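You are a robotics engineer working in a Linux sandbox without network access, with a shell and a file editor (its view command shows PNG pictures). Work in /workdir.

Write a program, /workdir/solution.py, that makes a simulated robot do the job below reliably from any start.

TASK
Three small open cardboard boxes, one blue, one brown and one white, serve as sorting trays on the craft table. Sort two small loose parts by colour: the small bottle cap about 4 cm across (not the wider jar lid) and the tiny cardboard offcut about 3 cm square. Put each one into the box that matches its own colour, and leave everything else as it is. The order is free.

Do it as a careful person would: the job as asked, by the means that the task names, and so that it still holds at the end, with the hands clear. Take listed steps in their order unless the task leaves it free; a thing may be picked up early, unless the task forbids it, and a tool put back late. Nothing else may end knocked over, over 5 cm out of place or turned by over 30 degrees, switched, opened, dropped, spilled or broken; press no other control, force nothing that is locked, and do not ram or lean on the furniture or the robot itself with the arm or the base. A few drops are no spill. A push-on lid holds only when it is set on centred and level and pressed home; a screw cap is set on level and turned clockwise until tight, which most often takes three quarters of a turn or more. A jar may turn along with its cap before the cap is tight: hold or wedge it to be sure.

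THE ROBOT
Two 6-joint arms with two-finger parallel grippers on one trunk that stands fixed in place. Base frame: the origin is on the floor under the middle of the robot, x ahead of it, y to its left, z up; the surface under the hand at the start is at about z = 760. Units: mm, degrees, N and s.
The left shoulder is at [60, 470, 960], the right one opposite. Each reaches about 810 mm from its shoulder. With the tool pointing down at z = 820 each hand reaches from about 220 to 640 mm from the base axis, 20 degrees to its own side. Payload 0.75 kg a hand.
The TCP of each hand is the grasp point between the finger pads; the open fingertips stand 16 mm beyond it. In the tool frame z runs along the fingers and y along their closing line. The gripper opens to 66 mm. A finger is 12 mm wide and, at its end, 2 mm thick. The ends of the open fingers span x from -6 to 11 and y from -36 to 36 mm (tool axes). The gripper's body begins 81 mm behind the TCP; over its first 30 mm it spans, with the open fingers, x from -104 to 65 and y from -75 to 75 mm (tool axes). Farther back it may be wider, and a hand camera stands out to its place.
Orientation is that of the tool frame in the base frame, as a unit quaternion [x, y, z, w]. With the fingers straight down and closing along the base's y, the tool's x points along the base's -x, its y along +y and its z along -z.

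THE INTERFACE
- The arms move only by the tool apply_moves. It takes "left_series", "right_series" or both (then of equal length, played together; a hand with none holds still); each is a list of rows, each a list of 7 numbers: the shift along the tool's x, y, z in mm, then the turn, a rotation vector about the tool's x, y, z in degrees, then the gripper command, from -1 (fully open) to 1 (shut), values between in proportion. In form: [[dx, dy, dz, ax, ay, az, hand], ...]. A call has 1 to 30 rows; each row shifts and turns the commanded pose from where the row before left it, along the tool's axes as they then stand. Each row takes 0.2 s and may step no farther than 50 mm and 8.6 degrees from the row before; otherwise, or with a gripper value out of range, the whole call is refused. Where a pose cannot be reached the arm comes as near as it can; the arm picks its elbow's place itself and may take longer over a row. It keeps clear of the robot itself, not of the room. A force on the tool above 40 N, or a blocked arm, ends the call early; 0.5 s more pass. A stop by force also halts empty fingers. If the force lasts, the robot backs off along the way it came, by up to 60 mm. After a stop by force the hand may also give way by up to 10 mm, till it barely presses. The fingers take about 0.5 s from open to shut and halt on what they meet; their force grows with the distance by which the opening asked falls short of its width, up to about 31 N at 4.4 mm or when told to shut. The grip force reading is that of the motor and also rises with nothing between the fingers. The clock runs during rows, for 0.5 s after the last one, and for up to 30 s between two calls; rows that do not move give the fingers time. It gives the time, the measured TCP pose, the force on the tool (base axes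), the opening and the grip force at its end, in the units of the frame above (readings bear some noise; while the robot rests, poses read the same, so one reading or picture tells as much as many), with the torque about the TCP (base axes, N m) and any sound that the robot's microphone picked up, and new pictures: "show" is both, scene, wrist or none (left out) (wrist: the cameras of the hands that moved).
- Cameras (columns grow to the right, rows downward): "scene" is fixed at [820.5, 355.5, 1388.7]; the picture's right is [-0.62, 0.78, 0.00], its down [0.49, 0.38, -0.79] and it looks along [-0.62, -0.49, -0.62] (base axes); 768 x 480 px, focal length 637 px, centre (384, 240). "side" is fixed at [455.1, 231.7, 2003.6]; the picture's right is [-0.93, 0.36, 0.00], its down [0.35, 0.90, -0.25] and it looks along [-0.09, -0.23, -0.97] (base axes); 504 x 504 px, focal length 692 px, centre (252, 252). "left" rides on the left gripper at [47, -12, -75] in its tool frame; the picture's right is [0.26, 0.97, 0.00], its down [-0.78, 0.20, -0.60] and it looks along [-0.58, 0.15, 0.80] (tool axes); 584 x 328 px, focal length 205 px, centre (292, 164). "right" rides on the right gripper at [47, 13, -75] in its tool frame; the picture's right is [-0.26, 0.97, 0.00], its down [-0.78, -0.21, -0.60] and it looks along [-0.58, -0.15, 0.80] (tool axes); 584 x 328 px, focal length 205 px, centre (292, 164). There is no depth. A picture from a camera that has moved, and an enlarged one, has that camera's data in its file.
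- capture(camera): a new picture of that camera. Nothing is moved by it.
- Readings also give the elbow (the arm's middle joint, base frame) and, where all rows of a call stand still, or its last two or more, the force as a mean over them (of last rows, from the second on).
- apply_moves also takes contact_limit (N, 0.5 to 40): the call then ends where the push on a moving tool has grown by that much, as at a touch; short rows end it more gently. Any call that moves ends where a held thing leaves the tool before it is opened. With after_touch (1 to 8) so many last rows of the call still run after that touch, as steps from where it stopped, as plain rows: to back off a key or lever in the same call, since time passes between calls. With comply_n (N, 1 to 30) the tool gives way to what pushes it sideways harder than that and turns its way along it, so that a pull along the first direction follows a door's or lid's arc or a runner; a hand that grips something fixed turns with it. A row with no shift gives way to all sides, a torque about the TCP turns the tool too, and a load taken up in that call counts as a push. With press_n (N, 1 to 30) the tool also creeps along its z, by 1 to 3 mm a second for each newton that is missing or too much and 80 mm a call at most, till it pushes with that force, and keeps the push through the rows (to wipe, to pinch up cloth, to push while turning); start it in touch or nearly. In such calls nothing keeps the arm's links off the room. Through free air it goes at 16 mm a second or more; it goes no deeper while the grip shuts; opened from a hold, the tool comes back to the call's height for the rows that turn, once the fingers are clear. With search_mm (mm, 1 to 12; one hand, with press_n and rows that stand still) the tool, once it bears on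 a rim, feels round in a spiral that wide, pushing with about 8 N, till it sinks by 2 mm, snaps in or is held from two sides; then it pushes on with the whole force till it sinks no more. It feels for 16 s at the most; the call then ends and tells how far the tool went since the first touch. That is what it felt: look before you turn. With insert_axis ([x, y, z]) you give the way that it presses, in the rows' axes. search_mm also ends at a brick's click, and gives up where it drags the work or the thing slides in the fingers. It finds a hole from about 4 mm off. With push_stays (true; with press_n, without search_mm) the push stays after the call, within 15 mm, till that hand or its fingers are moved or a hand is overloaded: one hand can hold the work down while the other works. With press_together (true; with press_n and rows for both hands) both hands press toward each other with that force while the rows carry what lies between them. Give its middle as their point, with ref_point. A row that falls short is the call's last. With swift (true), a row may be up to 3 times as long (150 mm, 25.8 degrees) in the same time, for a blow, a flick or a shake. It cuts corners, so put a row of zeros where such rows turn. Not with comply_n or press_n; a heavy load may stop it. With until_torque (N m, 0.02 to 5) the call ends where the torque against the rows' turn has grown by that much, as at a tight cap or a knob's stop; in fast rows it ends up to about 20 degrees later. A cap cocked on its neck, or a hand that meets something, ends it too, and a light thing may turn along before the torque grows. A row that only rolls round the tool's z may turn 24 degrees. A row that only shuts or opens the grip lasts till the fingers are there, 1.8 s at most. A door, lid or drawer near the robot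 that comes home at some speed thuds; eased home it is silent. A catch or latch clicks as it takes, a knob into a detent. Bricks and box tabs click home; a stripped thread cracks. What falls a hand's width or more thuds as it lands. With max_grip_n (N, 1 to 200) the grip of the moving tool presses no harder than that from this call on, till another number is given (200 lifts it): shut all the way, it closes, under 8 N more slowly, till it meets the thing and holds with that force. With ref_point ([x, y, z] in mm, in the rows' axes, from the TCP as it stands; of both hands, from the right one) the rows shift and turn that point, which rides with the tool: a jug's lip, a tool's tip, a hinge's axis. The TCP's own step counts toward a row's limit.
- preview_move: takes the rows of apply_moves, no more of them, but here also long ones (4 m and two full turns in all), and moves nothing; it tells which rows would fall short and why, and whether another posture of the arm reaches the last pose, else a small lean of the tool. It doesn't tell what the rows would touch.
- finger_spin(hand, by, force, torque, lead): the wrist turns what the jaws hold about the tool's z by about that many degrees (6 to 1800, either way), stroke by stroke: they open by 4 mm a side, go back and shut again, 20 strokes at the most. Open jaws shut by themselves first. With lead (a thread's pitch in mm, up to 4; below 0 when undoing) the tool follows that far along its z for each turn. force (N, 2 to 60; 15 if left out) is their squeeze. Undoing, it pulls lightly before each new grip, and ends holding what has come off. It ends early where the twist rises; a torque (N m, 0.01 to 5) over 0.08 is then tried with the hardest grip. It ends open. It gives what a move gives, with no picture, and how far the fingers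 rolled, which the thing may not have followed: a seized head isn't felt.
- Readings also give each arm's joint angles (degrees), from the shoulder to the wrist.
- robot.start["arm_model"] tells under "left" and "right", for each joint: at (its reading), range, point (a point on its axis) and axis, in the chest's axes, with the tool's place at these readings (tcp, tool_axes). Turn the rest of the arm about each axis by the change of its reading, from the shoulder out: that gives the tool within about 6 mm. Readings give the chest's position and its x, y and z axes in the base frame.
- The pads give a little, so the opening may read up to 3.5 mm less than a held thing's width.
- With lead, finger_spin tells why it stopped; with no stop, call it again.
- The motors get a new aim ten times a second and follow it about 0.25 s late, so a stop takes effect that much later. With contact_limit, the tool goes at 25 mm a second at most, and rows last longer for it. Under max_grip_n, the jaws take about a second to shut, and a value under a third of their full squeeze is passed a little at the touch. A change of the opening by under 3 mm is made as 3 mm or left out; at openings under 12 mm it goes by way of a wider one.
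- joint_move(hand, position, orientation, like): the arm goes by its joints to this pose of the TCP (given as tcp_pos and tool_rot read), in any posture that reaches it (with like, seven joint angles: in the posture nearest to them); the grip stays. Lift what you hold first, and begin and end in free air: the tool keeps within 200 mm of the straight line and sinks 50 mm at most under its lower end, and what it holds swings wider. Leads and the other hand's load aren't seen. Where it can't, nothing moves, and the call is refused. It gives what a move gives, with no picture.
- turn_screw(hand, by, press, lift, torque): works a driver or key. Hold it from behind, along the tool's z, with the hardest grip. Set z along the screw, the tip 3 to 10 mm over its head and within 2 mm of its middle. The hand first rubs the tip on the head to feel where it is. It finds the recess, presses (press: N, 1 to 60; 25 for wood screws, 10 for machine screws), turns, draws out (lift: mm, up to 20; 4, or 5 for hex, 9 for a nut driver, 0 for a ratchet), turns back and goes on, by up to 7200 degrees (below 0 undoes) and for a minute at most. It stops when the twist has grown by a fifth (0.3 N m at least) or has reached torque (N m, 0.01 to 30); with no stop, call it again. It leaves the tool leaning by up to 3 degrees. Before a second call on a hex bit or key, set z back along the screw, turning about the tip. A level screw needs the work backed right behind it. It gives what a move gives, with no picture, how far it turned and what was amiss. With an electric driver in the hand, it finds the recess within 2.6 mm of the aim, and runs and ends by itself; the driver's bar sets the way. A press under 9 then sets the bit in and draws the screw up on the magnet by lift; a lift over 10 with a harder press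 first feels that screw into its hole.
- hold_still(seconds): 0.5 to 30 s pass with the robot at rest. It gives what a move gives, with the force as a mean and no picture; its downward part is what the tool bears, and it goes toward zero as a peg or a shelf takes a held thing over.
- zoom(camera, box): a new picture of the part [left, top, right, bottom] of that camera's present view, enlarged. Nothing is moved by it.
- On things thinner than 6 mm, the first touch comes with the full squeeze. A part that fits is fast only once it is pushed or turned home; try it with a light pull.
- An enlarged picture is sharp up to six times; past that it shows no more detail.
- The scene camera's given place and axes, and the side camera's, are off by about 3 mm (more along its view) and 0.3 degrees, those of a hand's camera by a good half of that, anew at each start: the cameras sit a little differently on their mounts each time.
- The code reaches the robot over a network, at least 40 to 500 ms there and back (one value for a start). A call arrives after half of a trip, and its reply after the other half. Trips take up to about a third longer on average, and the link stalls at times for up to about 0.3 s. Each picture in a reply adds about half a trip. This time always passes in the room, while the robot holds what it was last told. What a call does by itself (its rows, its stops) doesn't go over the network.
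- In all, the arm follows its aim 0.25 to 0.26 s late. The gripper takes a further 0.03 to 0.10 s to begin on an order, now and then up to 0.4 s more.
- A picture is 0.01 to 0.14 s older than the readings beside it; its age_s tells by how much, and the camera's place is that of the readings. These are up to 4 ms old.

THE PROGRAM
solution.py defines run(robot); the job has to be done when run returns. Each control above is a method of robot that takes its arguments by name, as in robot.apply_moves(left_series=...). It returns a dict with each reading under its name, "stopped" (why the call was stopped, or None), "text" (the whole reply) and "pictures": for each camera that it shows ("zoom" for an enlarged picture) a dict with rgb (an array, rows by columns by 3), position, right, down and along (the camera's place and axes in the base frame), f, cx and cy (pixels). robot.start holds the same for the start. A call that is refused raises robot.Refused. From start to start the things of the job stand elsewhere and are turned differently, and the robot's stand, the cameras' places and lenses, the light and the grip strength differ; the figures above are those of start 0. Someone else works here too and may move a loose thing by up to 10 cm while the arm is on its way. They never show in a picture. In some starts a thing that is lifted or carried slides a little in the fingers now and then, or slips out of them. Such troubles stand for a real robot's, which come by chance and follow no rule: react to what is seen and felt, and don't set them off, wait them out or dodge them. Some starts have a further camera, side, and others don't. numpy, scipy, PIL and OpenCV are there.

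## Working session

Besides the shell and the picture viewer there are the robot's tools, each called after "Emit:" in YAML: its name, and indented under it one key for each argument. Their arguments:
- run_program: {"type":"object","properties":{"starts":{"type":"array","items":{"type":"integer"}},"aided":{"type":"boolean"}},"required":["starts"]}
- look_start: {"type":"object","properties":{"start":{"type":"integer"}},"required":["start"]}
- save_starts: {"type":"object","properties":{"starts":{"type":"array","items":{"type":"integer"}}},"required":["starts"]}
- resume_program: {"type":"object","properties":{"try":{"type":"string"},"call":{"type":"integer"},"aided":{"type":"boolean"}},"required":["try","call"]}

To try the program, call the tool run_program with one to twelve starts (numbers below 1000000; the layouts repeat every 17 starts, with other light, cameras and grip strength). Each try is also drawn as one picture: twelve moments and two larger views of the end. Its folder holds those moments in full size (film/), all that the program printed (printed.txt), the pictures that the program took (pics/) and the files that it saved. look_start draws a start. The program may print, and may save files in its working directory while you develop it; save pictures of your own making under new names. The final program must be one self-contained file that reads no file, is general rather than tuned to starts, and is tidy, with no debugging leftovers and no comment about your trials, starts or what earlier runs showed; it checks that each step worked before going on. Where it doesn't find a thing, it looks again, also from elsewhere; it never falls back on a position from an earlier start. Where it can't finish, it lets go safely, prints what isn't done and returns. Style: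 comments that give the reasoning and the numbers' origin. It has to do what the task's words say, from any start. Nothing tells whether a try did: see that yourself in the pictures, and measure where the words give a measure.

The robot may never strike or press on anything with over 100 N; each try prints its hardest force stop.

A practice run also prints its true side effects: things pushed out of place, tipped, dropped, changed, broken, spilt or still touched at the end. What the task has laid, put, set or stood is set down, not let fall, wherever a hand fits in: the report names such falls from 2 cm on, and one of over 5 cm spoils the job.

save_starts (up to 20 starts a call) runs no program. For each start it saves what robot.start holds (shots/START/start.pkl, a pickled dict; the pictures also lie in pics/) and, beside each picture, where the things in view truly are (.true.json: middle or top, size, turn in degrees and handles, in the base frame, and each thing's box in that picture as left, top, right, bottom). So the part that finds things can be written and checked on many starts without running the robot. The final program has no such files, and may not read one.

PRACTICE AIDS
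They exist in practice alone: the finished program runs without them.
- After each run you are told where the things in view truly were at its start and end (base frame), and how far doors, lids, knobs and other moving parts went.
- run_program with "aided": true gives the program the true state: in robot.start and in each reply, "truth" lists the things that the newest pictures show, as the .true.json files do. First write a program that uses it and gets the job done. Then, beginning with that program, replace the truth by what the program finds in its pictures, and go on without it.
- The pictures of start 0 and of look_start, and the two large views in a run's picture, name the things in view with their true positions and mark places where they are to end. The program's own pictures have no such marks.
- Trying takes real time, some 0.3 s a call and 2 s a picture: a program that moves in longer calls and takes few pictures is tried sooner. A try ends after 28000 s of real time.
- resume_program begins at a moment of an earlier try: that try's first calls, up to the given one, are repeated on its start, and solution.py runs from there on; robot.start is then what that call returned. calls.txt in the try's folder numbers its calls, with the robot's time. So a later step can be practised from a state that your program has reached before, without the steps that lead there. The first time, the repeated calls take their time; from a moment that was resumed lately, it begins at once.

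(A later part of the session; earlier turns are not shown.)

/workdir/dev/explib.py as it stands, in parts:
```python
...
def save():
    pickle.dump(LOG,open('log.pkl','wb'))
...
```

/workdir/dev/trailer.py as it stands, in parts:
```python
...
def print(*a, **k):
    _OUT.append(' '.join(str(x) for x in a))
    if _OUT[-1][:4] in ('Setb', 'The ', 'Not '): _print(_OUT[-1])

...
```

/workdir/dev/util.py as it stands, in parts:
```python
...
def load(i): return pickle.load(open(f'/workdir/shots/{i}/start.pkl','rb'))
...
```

Emit:
run_program:
  starts: [6010,6011,6012,6013,6014,6015,6016,6017]

```text
start 6010: the program ran to its end; ended at 213 s after 99 calls; force stops 0; side effects: none; picture: runs/027_start6010/film.png
truly, at the start (base frame, mm): lid middle [370.0, -150.0, 768.0], turned -90.0 degrees; blue cardboard box middle [502.0, -97.0, 785.0], turned 163.0 degrees; cardboard offcut middle [415.0, 129.0, 762.0], turned 6.0 degrees; brown cardboard box middle [433.0, 54.0, 785.0], turned -102.0 degrees; white cardboard box middle [470.0, -300.0, 795.0], turned -90.0 degrees; lid middle [585.0, 335.0, 767.0], turned -90.0 degrees; smooth cardboard piece middle [654.0, -59.0, 762.0], turned 179.0 degrees; ribbed cardboard piece middle [662.0, -33.0, 766.0], turned -165.0 degrees
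truly, at the end (base frame, mm): lid middle [501.0, -96.0, 772.0], turned -17.0 degrees; blue cardboard box middle [504.0, -95.0, 785.0], turned 163.0 degrees; cardboard offcut middle [427.0, 51.0, 766.0], turned -103.0 degrees; brown cardboard box middle [433.0, 57.0, 785.0], turned -102.0 degrees; white cardboard box middle [470.0, -300.0, 795.0], turned -90.0 degrees; narrow card strip middle [527.0, 474.0, 761.0], turned -94.0 degrees; narrow card strip middle [555.0, 480.0, 761.0], turned -87.0 degrees; lid middle [585.0, 335.0, 767.0], turned -90.0 degrees; blue cardboard drawer middle [657.0, -425.0, 852.0], slid to 0.0 (shut 0.0, open 82.0); yellow cardboard drawer middle [657.0, -515.0, 852.0], slid to 0.0 (shut 0.0, open 82.0)
truly, parts that move: blue cardboard drawer slides from 0 (shut) to 82 (open) mm: 0 at the start, 0 to 0 on the way, 0 at the end; yellow cardboard drawer slides from 0 (shut) to 82 (open) mm: 0 at the start, 0 to 0 on the way, 0 at the end; white cardboard drawer slides from 0 (shut) to 82 (open) mm: 0 at the start, 0 to 0 on the way, 0 at the end
The offcut is in the brown box.
The cap is in the blue box.

start 6011: the program ran to its end; ended at 188 s after 103 calls; force stops 0; side effects: none; picture: runs/027_start6011/film.png
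truly, at the start (base frame, mm): lid middle [320.0, -100.0, 768.0], turned -90.0 degrees; blue cardboard box middle [469.0, -85.0, 785.0], turned 72.0 degrees; cardboard offcut middle [290.0, 115.0, 762.0], turned 94.0 degrees; brown cardboard box middle [412.0, 53.0, 785.0], turned -117.0 degrees; white cardboard box middle [420.0, -250.0, 795.0], turned -90.0 degrees; lid middle [535.0, 385.0, 767.0], turned -90.0 degrees; ribbed cardboard piece middle [612.0, 17.0, 766.0], turned -165.0 degrees; blue cardboard drawer middle [607.0, -376.0, 852.0], slid to 0.0 (shut 0.0, open 82.0); smooth cardboard piece middle [604.0, -9.0, 762.0], turned 179.0 degrees
truly, at the end (base frame, mm): lid middle [469.0, -88.0, 772.0], turned -107.0 degrees; blue cardboard box middle [469.0, -85.0, 785.0], turned 72.0 degrees; cardboard offcut middle [412.0, 55.0, 766.0], turned 65.0 degrees; brown cardboard box middle [412.0, 54.0, 785.0], turned -118.0 degrees; white cardboard box middle [420.0, -250.0, 795.0], turned -90.0 degrees; blue cardboard drawer middle [607.0, -376.0, 852.0], slid to 0.0 (shut 0.0, open 82.0); yellow cardboard drawer middle [607.0, -465.0, 852.0], slid to 0.0 (shut 0.0, open 82.0); cardboard drawer organiser middle [615.0, -465.0, 829.0], turned -90.0 degrees; red cardboard drawer middle [607.0, -555.0, 852.0], slid to 0.0 (shut 0.0, open 82.0); white cardboard drawer middle [607.0, -376.0, 787.0], slid to 0.0 (shut 0.0, open 82.0); green cardboard drawer middle [607.0, -465.0, 787.0], slid to 0.0 (shut 0.0, open 82.0); glue jar middle [640.0, 385.0, 794.0], turned -90.0 degrees
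truly, parts that move: blue cardboard drawer slides from 0 (shut) to 82 (open) mm: 0 at the start, 0 to 0 on the way, 0 at the end; yellow cardboard drawer slides from 0 (shut) to 82 (open) mm: 0 at the start, 0 to 0 on the way, 0 at the end; white cardboard drawer slides from 0 (shut) to 82 (open) mm: 0 at the start, 0 to 0 on the way, 0 at the end; red cardboard drawer slides from 0 (shut) to 82 (open) mm: 0 at the start, 0 to 0 on the way, 0 at the end; green cardboard drawer slides from 0 (shut) to 82 (open) mm: 0 at the start, 0 to 0 on the way, 0 at the end
The offcut is in the brown box.
The cap is in the blue box.

start 6012: the program ran to its end; ended at 242 s after 119 calls; force stops 0; side effects: none; picture: runs/027_start6012/film.png
truly, at the start (base frame, mm): lid middle [420.0, -100.0, 768.0], turned -90.0 degrees; blue cardboard box middle [525.0, -72.0, 785.0], turned 130.0 degrees; cardboard offcut middle [365.0, 65.0, 762.0], turned -8.0 degrees; brown cardboard box middle [495.0, 71.0, 785.0], turned 165.0 degrees; white cardboard box middle [520.0, -250.0, 795.0], turned -90.0 degrees; blue cardboard drawer middle [707.0, -376.0, 852.0], slid to 0.0 (shut 0.0, open 82.0); white cardboard drawer middle [707.0, -376.0, 787.0], slid to 0.0 (shut 0.0, open 82.0); smooth cardboard piece middle [704.0, -9.0, 762.0], turned 179.0 degrees
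truly, at the end (base frame, mm): lid middle [466.0, -39.0, 772.0], turned -87.0 degrees; blue cardboard box middle [469.0, -42.0, 785.0], turned 131.0 degrees; cardboard offcut middle [505.0, 71.0, 766.0], turned 81.0 degrees; brown cardboard box middle [493.0, 72.0, 785.0], turned 165.0 degrees; white cardboard box middle [520.0, -250.0, 795.0], turned -90.0 degrees; narrow card strip middle [577.0, 524.0, 761.0], turned -94.0 degrees
truly, parts that move: blue cardboard drawer slides from 0 (shut) to 82 (open) mm: 0 at the start, 0 to 0 on the way, 0 at the end; white cardboard drawer slides from 0 (shut) to 82 (open) mm: 0 at the start, 0 to 0 on the way, 0 at the end
Setback: the blue box has been moved
The offcut is in the brown box.
The cap is in the blue box.

start 6013: the program ran to its end; ended at 213 s after 109 calls; force stops 0; side effects: none; picture: runs/027_start6013/film.png
truly, at the start (base frame, mm): lid middle [370.0, -100.0, 768.0], turned -90.0 degrees; blue cardboard box middle [472.0, -108.0, 785.0], turned -1.0 degrees; cardboard offcut middle [407.0, 24.0, 762.0], turned -55.0 degrees; brown cardboard box middle [377.0, 122.0, 785.0], turned 136.0 degrees; white cardboard box middle [470.0, -250.0, 795.0], turned -90.0 degrees; ribbed cardboard piece middle [662.0, 17.0, 766.0], turned -165.0 degrees; smooth cardboard piece middle [654.0, -9.0, 762.0], turned 179.0 degrees
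truly, at the end (base frame, mm): lid middle [473.0, -107.0, 772.0], turned 179.0 degrees; blue cardboard box middle [473.0, -107.0, 785.0], turned -1.0 degrees; cardboard offcut middle [384.0, 123.0, 766.0], turned 49.0 degrees; brown cardboard box middle [376.0, 124.0, 785.0], turned 136.0 degrees; white cardboard box middle [470.0, -250.0, 795.0], turned -90.0 degrees; narrow card strip middle [527.0, 524.0, 761.0], turned -94.0 degrees; lid middle [585.0, 385.0, 767.0], turned -90.0 degrees; blue cardboard drawer middle [657.0, -376.0, 852.0], slid to 0.0 (shut 0.0, open 82.0); yellow cardboard drawer middle [657.0, -465.0, 852.0], slid to 0.0 (shut 0.0, open 82.0); narrow card strip middle [555.0, 530.0, 761.0], turned -87.0 degrees
truly, parts that move: blue cardboard drawer slides from 0 (shut) to 82 (open) mm: 0 at the start, 0 to 0 on the way, 0 at the end; yellow cardboard drawer slides from 0 (shut) to 82 (open) mm: 0 at the start, 0 to 0 on the way, 0 at the end; white cardboard drawer slides from 0 (shut) to 82 (open) mm: 0 at the start, 0 to 0 on the way, 0 at the end; green cardboard drawer slides from 0 (shut) to 82 (open) mm: 0 at the start, 0 to 0 on the way, 0 at the end
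The offcut is in the brown box.
The cap is in the blue box.

start 6014: the program ran to its end; ended at 215 s after 120 calls; force stops 0; side effects: none; picture: runs/027_start6014/film.png
truly, at the start (base frame, mm): lid middle [370.0, -150.0, 768.0], turned -90.0 degrees; blue cardboard box middle [436.0, -27.0, 785.0], turned 71.0 degrees; cardboard offcut middle [305.0, -45.0, 762.0], turned -23.0 degrees; brown cardboard box middle [415.0, 126.0, 785.0], turned 137.0 degrees; white cardboard box middle [470.0, -300.0, 795.0], turned -90.0 degrees; lid middle [585.0, 335.0, 767.0], turned -90.0 degrees; smooth cardboard piece middle [654.0, -59.0, 762.0], turned 179.0 degrees; ribbed cardboard piece middle [662.0, -33.0, 766.0], turned -165.0 degrees
truly, at the end (base frame, mm): lid middle [435.0, -18.0, 772.0], turned -108.0 degrees; blue cardboard box middle [436.0, -28.0, 785.0], turned 71.0 degrees; cardboard offcut middle [421.0, 124.0, 766.0], turned 50.0 degrees; brown cardboard box middle [416.0, 126.0, 785.0], turned 137.0 degrees; white cardboard box middle [470.0, -300.0, 795.0], turned -90.0 degrees; narrow card strip middle [527.0, 474.0, 761.0], turned -94.0 degrees; blue cardboard drawer middle [657.0, -426.0, 852.0], slid to 0.0 (shut 0.0, open 82.0); lid middle [585.0, 335.0, 767.0], turned -90.0 degrees; narrow card strip middle [555.0, 480.0, 761.0], turned -87.0 degrees; yellow cardboard drawer middle [657.0, -515.0, 852.0], slid to 0.0 (shut 0.0, open 82.0)
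truly, parts that move: blue cardboard drawer slides from 0 (shut) to 82 (open) mm: 0 at the start, 0 to 0 on the way, 0 at the end; yellow cardboard drawer slides from 0 (shut) to 82 (open) mm: 0 at the start, 0 to 0 on the way, 0 at the end; white cardboard drawer slides from 0 (shut) to 82 (open) mm: 0 at the start, 0 to 0 on the way, 0 at the end
The offcut is in the brown box.
The cap is in the blue box.

start 6015: the program ran to its end; ended at 201 s after 112 calls; force stops 0; side effects: none; picture: runs/027_start6015/film.png
truly, at the start (base frame, mm): lid middle [420.0, -100.0, 768.0], turned -90.0 degrees; blue cardboard box middle [520.0, -37.0, 785.0], turned 14.0 degrees; cardboard offcut middle [373.0, 104.0, 762.0], turned -117.0 degrees; brown cardboard box middle [458.0, 96.0, 785.0], turned -13.0 degrees; white cardboard box middle [520.0, -250.0, 795.0], turned -90.0 degrees
truly, at the end (base frame, mm): lid middle [545.0, -30.0, 772.0], turned -167.0 degrees; blue cardboard box middle [522.0, -36.0, 785.0], turned 14.0 degrees; cardboard offcut middle [461.0, 100.0, 766.0], turned -12.0 degrees; brown cardboard box middle [460.0, 95.0, 785.0], turned -13.0 degrees; white cardboard box middle [520.0, -250.0, 795.0], turned -90.0 degrees; narrow card strip middle [577.0, 524.0, 761.0], turned -94.0 degrees; lid middle [635.0, 385.0, 767.0], turned -90.0 degrees
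truly, parts that move: blue cardboard drawer slides from 0 (shut) to 82 (open) mm: 0 at the start, 0 to 0 on the way, 0 at the end; yellow cardboard drawer slides from 0 (shut) to 82 (open) mm: 0 at the start, 0 to 0 on the way, 0 at the end; white cardboard drawer slides from 0 (shut) to 82 (open) mm: 0 at the start, 0 to 0 on the way, 0 at the end; green cardboard drawer slides from 0 (shut) to 82 (open) mm: 0 at the start, 0 to 0 on the way, 0 at the end; red cardboard drawer slides from 0 (shut) to 82 (open) mm: 0 at the start, 0 to 0 on the way, 0 at the end; brown cardboard drawer slides from 0 (shut) to 82 (open) mm: 0 at the start, 0 to 0 on the way, 0 at the end
The offcut is in the brown box.
The cap is in the blue box.

start 6016: the program ran to its end; ended at 207 s after 113 calls; force stops 0; side effects: none; picture: runs/027_start6016/film.png
truly, at the start (base frame, mm): lid middle [320.0, -100.0, 768.0], turned -90.0 degrees; blue cardboard box middle [484.0, -71.0, 785.0], turned -88.0 degrees; cardboard offcut middle [395.0, 10.0, 762.0], turned 91.0 degrees; brown cardboard box middle [461.0, 150.0, 785.0], turned -67.0 degrees; white cardboard box middle [420.0, -250.0, 795.0], turned -90.0 degrees; ribbed cardboard piece middle [612.0, 17.0, 766.0], turned -165.0 degrees; smooth cardboard piece middle [604.0, -9.0, 762.0], turned 179.0 degrees; lid middle [535.0, 385.0, 767.0], turned -90.0 degrees; blue cardboard drawer middle [607.0, -376.0, 852.0], slid to 0.0 (shut 0.0, open 82.0); taped cardboard square middle [684.0, 244.0, 762.0], turned -167.0 degrees
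truly, at the end (base frame, mm): lid middle [476.0, -71.0, 772.0], turned -73.0 degrees; blue cardboard box middle [484.0, -71.0, 785.0], turned -88.0 degrees; cardboard offcut middle [456.0, 153.0, 766.0], turned 112.0 degrees; brown cardboard box middle [461.0, 152.0, 785.0], turned -67.0 degrees; white cardboard box middle [420.0, -250.0, 795.0], turned -90.0 degrees; blue cardboard drawer middle [607.0, -376.0, 852.0], slid to 0.0 (shut 0.0, open 82.0); lid middle [535.0, 385.0, 767.0], turned -90.0 degrees; yellow cardboard drawer middle [607.0, -465.0, 852.0], slid to 0.0 (shut 0.0, open 82.0); narrow card strip middle [505.0, 530.0, 761.0], turned -87.0 degrees; cardboard drawer organiser middle [615.0, -465.0, 829.0], turned -90.0 degrees; white cardboard drawer middle [607.0, -376.0, 787.0], slid to 0.0 (shut 0.0, open 82.0); red cardboard drawer middle [607.0, -555.0, 852.0], slid to 0.0 (shut 0.0, open 82.0); green cardboard drawer middle [607.0, -465.0, 787.0], slid to 0.0 (shut 0.0, open 82.0); gummed tape strip middle [565.0, 535.0, 761.0], its own corners [[543.0, 581.0, 763.0], [539.0, 491.0, 763.0], [587.0, 489.0, 763.0], [591.0, 579.0, 763.0]], 100% lying open; glue jar middle [640.0, 385.0, 794.0], turned -90.0 degrees
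truly, parts that move: blue cardboard drawer slides from 0 (shut) to 82 (open) mm: 0 at the start, 0 to 0 on the way, 0 at the end; yellow cardboard drawer slides from 0 (shut) to 82 (open) mm: 0 at the start, 0 to 0 on the way, 0 at the end; white cardboard drawer slides from 0 (shut) to 82 (open) mm: 0 at the start, 0 to 0 on the way, 0 at the end; green cardboard drawer slides from 0 (shut) to 82 (open) mm: 0 at the start, 0 to 0 on the way, 0 at the end; red cardboard drawer slides from 0 (shut) to 82 (open) mm: 0 at the start, 0 to 0 on the way, 0 at the end
The offcut is in the brown box.
The cap is in the blue box.

start 6017: the program ran to its end; ended at 190 s after 112 calls; force stops 0; side effects: none; picture: runs/027_start6017/film.png
truly, at the start (base frame, mm): lid middle [370.0, -150.0, 768.0], turned -90.0 degrees; blue cardboard box middle [415.0, -48.0, 785.0], turned -37.0 degrees; cardboard offcut middle [282.0, 92.0, 762.0], turned -133.0 degrees; brown cardboard box middle [464.0, 124.0, 785.0], turned 107.0 degrees; lid middle [585.0, 335.0, 767.0], turned -90.0 degrees; white cardboard box middle [470.0, -300.0, 795.0], turned -90.0 degrees; narrow card strip middle [527.0, 474.0, 761.0], turned -94.0 degrees; glue jar middle [690.0, 335.0, 794.0], turned -90.0 degrees; narrow card strip middle [555.0, 480.0, 761.0], turned -87.0 degrees; taped cardboard square middle [734.0, 194.0, 762.0], turned -167.0 degrees; ribbed cardboard piece middle [662.0, -33.0, 766.0], turned -165.0 degrees; smooth cardboard piece middle [654.0, -59.0, 762.0], turned 179.0 degrees
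truly, at the end (base frame, mm): lid middle [468.0, -106.0, 772.0], turned -59.0 degrees; blue cardboard box middle [470.0, -106.0, 785.0], turned -39.0 degrees; cardboard offcut middle [466.0, 117.0, 766.0], turned -155.0 degrees; brown cardboard box middle [467.0, 118.0, 785.0], turned 107.0 degrees; white cardboard box middle [470.0, -300.0, 795.0], turned -90.0 degrees; narrow card strip middle [527.0, 474.0, 761.0], turned -94.0 degrees; lid middle [585.0, 335.0, 767.0], turned -90.0 degrees; narrow card strip middle [555.0, 480.0, 761.0], turned -87.0 degrees; blue cardboard drawer middle [657.0, -426.0, 852.0], slid to 0.0 (shut 0.0, open 82.0); yellow cardboard drawer middle [657.0, -515.0, 852.0], slid to 0.0 (shut 0.0, open 82.0)
truly, parts that move: blue cardboard drawer slides from 0 (shut) to 82 (open) mm: 0 at the start, 0 to 0 on the way, 0 at the end; white cardboard drawer slides from 0 (shut) to 82 (open) mm: 0 at the start, 0 to 0 on the way, 0 at the end; yellow cardboard drawer slides from 0 (shut) to 82 (open) mm: 0 at the start, 0 to 0 on the way, 0 at the end
Setback: the blue box has been moved
The offcut is in the brown box.
The cap is in the blue box.
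```

View /workdir/runs/026_start6004/film.png

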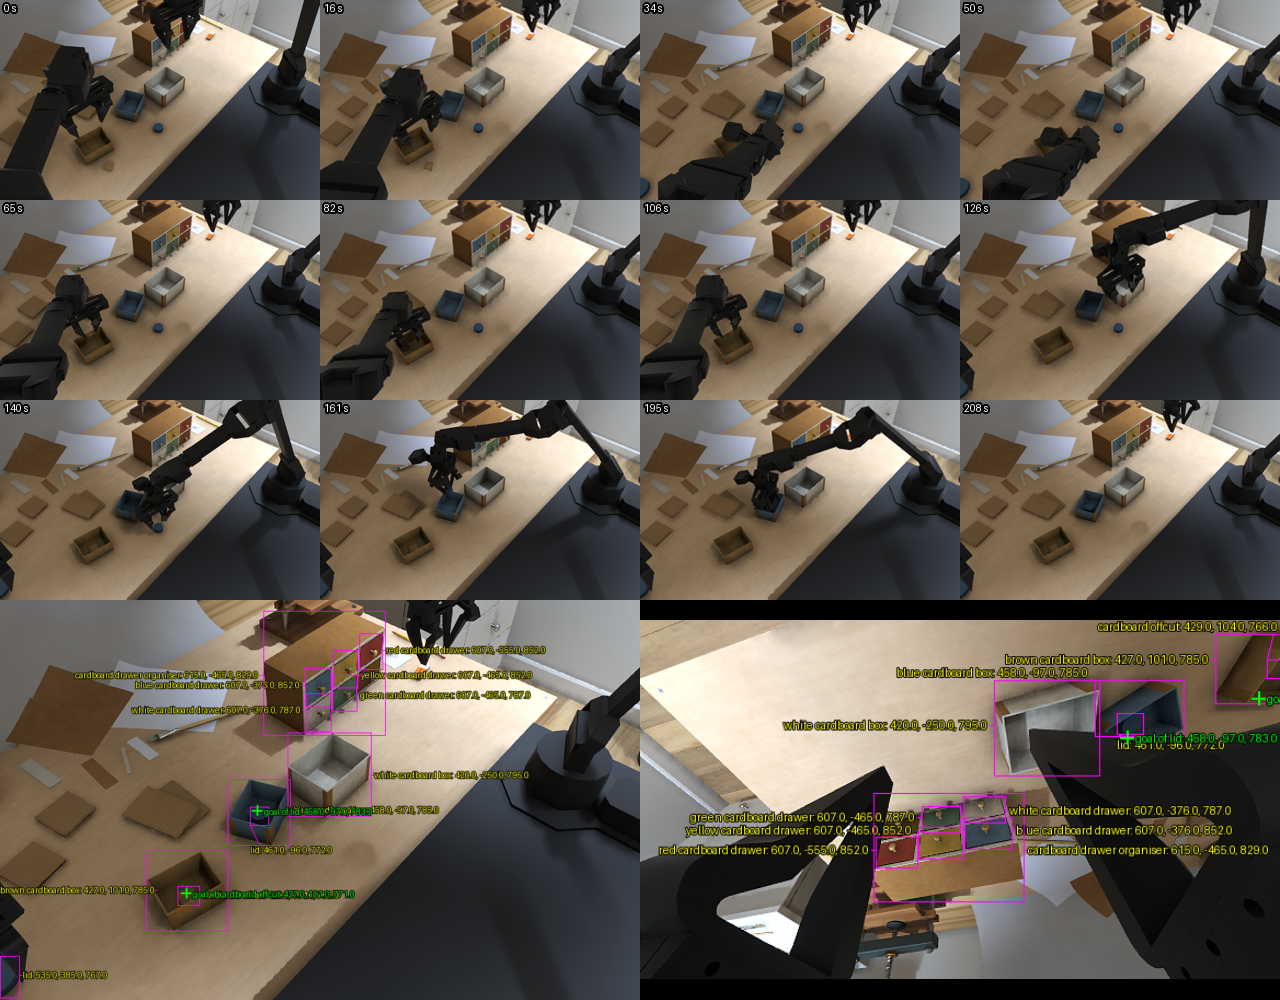

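View /workdir/runs/027_start6012/film.png

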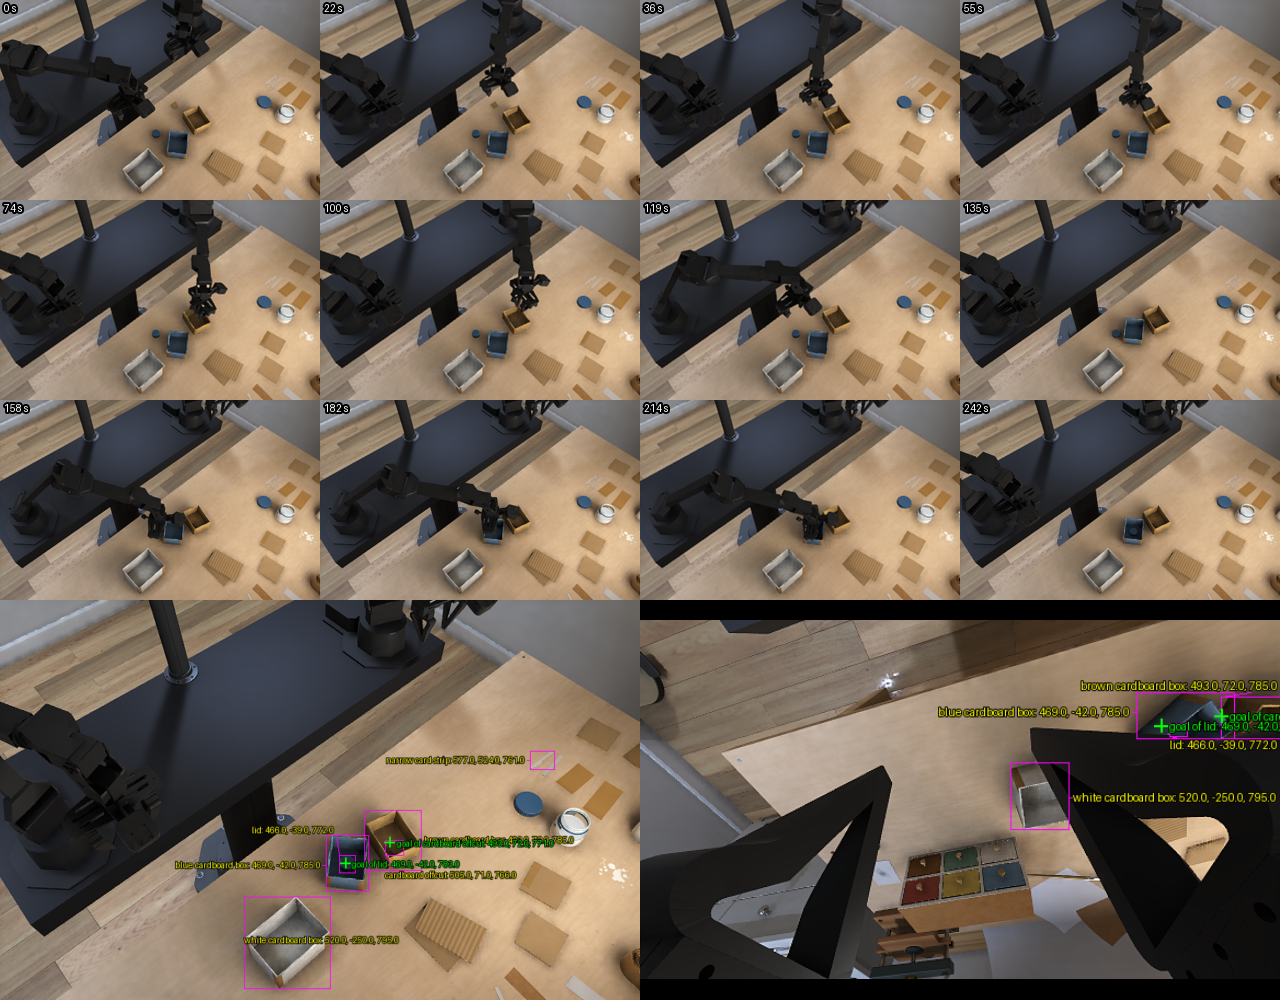

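View /workdir/runs/027_start6017/film.png

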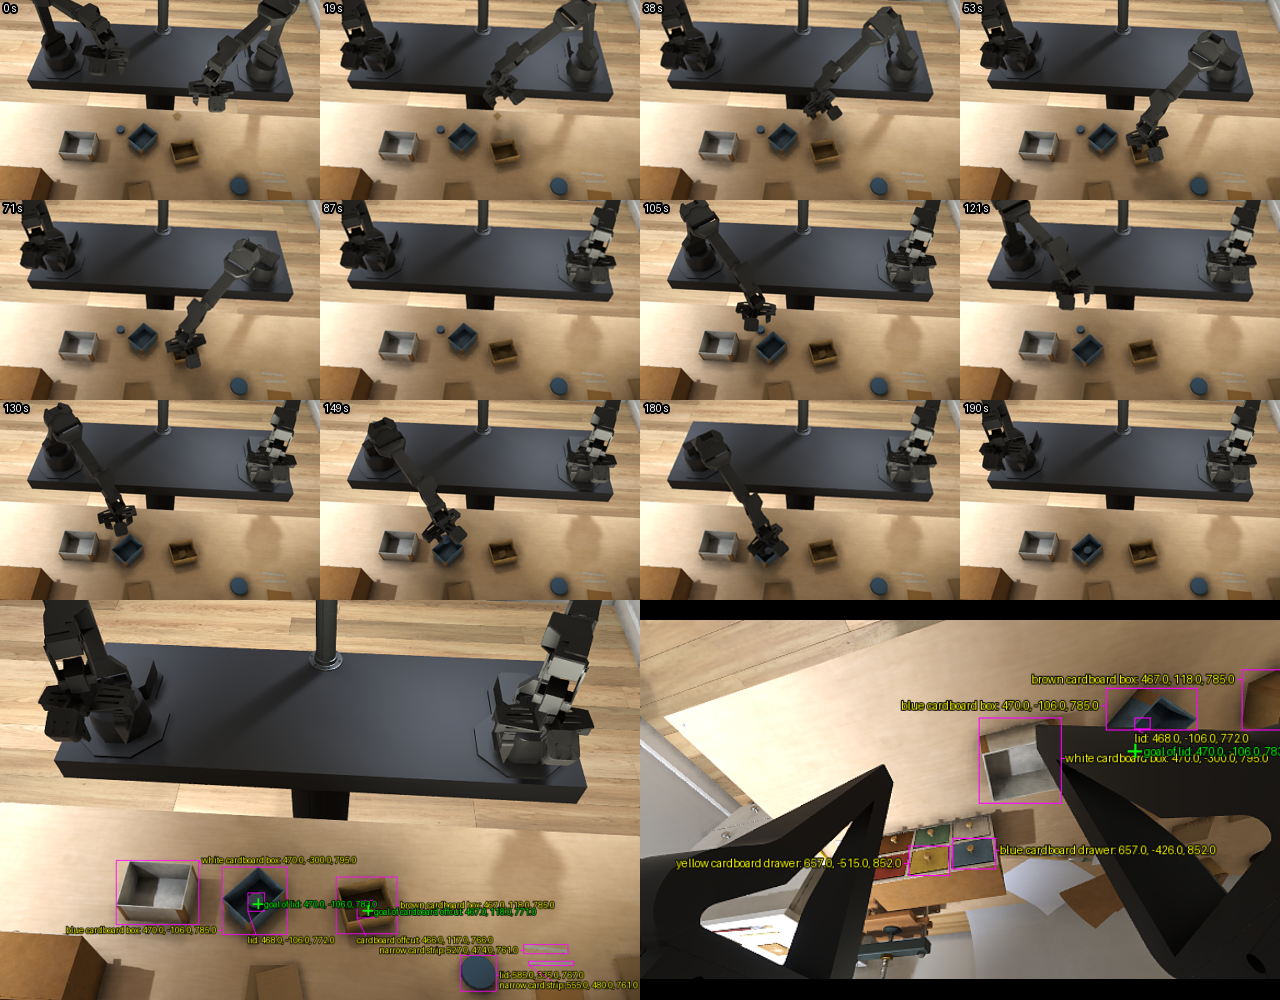

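```bash
cd /workdir/runs/027_start6017 && ls . && ls pics | grep png | tr '\n' ' ' && echo && head -c 5000 calls.txt; echo; ls ../027_start6012/pics | grep png | tr '\n' ' '
```

```text
calls.txt
film
film.png
pics
printed.txt
solution.py
000_left.png 000_right.png 000_scene.png 000_side.png 003_scene.png 006_left.png 009_left.png 012_scene.png 013_left.png 015_scene.png 016_left.png 031_scene.png 032_left.png 035_scene.png 036_left.png 060_left.png 063_scene.png 066_right.png 069_right.png 073_scene.png 078_scene.png 081_right.png 083_right.png 087_scene.png 088_right.png 090_scene.png 091_right.png 103_scene.png 104_right.png 106_scene.png 107_right.png 131_right.png 134_scene.png 
1 2.2 s apply_moves
2 4.4 s apply_moves
3 4.4 s capture
4 14.3 s apply_moves
5 14.3 s capture
6 19.3 s apply_moves
7 19.4 s capture
8 21.9 s apply_moves
9 23.6 s apply_moves
10 23.7 s capture
11 23.9 s capture
12 26.2 s apply_moves
13 26.3 s capture
14 26.4 s capture
15 29.0 s apply_moves
16 31.0 s apply_moves
17 32.8 s apply_moves
18 34.3 s apply_moves
19 35.7 s apply_moves
20 37.1 s apply_moves
21 38.5 s apply_moves
22 39.4 s apply_moves
23 43.2 s apply_moves
24 46.8 s apply_moves
25 49.5 s apply_moves
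26 49.6 s capture
27 49.8 s capture
28 52.0 s apply_moves
29 53.3 s apply_moves
30 53.4 s capture
31 53.5 s capture
32 55.0 s apply_moves
33 56.2 s apply_moves
34 57.4 s apply_moves
35 59.3 s apply_moves
36 61.3 s apply_moves
37 63.3 s apply_moves
38 65.3 s apply_moves
39 67.2 s apply_moves
40 69.2 s apply_moves
41 70.8 s apply_moves
42 72.2 s apply_moves
43 73.5 s apply_moves
44 74.9 s apply_moves
45 76.3 s apply_moves
46 77.3 s apply_moves
47 78.7 s apply_moves
48 82.3 s apply_moves
49 83.6 s apply_moves
50 83.7 s capture
51 87.4 s apply_moves
52 87.5 s capture
53 96.9 s apply_moves
54 97.0 s capture
55 100.4 s apply_moves
56 101.6 s apply_moves
57 101.7 s capture
58 103.1 s apply_moves
59 104.9 s apply_moves
60 104.9 s capture
61 107.2 s apply_moves
62 108.5 s apply_moves
63 111.3 s apply_moves
64 111.4 s capture
65 120.8 s apply_moves
66 120.9 s capture
67 123.9 s apply_moves
68 123.9 s capture
69 125.8 s apply_moves
70 127.6 s apply_moves
71 127.6 s capture
72 127.8 s capture
73 129.8 s apply_moves
74 129.9 s capture
75 130.0 s capture
76 132.3 s apply_moves
77 134.1 s apply_moves
78 135.7 s apply_moves
79 137.1 s apply_moves
80 138.4 s apply_moves
81 139.6 s apply_moves
82 143.0 s apply_moves
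83 146.6 s apply_moves
84 148.8 s apply_moves
85 148.8 s capture
86 149.0 s capture
87 151.3 s apply_moves
88 151.4 s capture
89 151.6 s capture
90 153.1 s apply_moves
91 155.0 s apply_moves
92 157.0 s apply_moves
93 159.0 s apply_moves
94 161.0 s apply_moves
95 163.0 s apply_moves
96 165.0 s apply_moves
97 167.0 s apply_moves
98 168.7 s apply_moves
99 170.3 s apply_moves
100 171.7 s apply_moves
101 173.1 s apply_moves
102 174.4 s apply_moves
103 175.8 s apply_moves
104 177.2 s apply_moves
105 178.2 s apply_moves
106 179.6 s apply_moves
107 183.1 s apply_moves
108 184.5 s apply_moves
109 185.9 s apply_moves
110 185.9 s capture
111 189.4 s apply_moves
112 189.5 s capture

000_left.png 000_right.png 000_scene.png 000_side.png 004_scene.png 008_left.png 012_left.png 017_scene.png 018_left.png 023_scene.png 024_left.png 040_scene.png 041_left.png 043_scene.png 044_left.png 068_left.png 071_scene.png 074_right.png 076_right.png 080_scene.png 085_scene.png 088_right.png 090_right.png 094_scene.png 095_right.png 097_scene.png 098_right.png 109_scene.png 110_right.png 112_scene.png 113_right.png 136_right.png 138_scene.png 140_right.png 143_right.png 145_scene.png 
```

```bash
cd /workdir && python3 - <<'EOF'
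import json, numpy as np
from PIL import Image, ImageDraw
rows=[('027_start6017',['066_right','069_right','073_scene']),('027_start6012',['074_right','076_right','080_scene'])]
W=Image.new('RGB',(584*3,365*2))
for r,(run,names) in enumerate(rows):
    for c,n in enumerate(names):
        im=Image.open(f'runs/{run}/pics/{n}.png').convert('RGB'); im.thumbnail((584,365))
        ImageDraw.Draw(im).text((4,4),run+' '+n,fill=(255,255,0))
        W.paste(im,(584*c,365*r))
        j=json.load(open(f'runs/{run}/pics/{n}.json'))
        print(run,n,j.get('position'))
W.save('dev/moved_check.png')
EOF
```

```text
027_start6017 066_right [304.5, -145.5, 1033.4]
027_start6017 069_right [323.2, -144.2, 955.1]
027_start6017 073_scene [940.6, 50.1, 1814.3]
027_start6012 074_right [364.5, -84.4, 1032.1]
027_start6012 076_right [371.9, -87.4, 960.2]
027_start6012 080_scene [842.7, -450.0, 1836.0]
```

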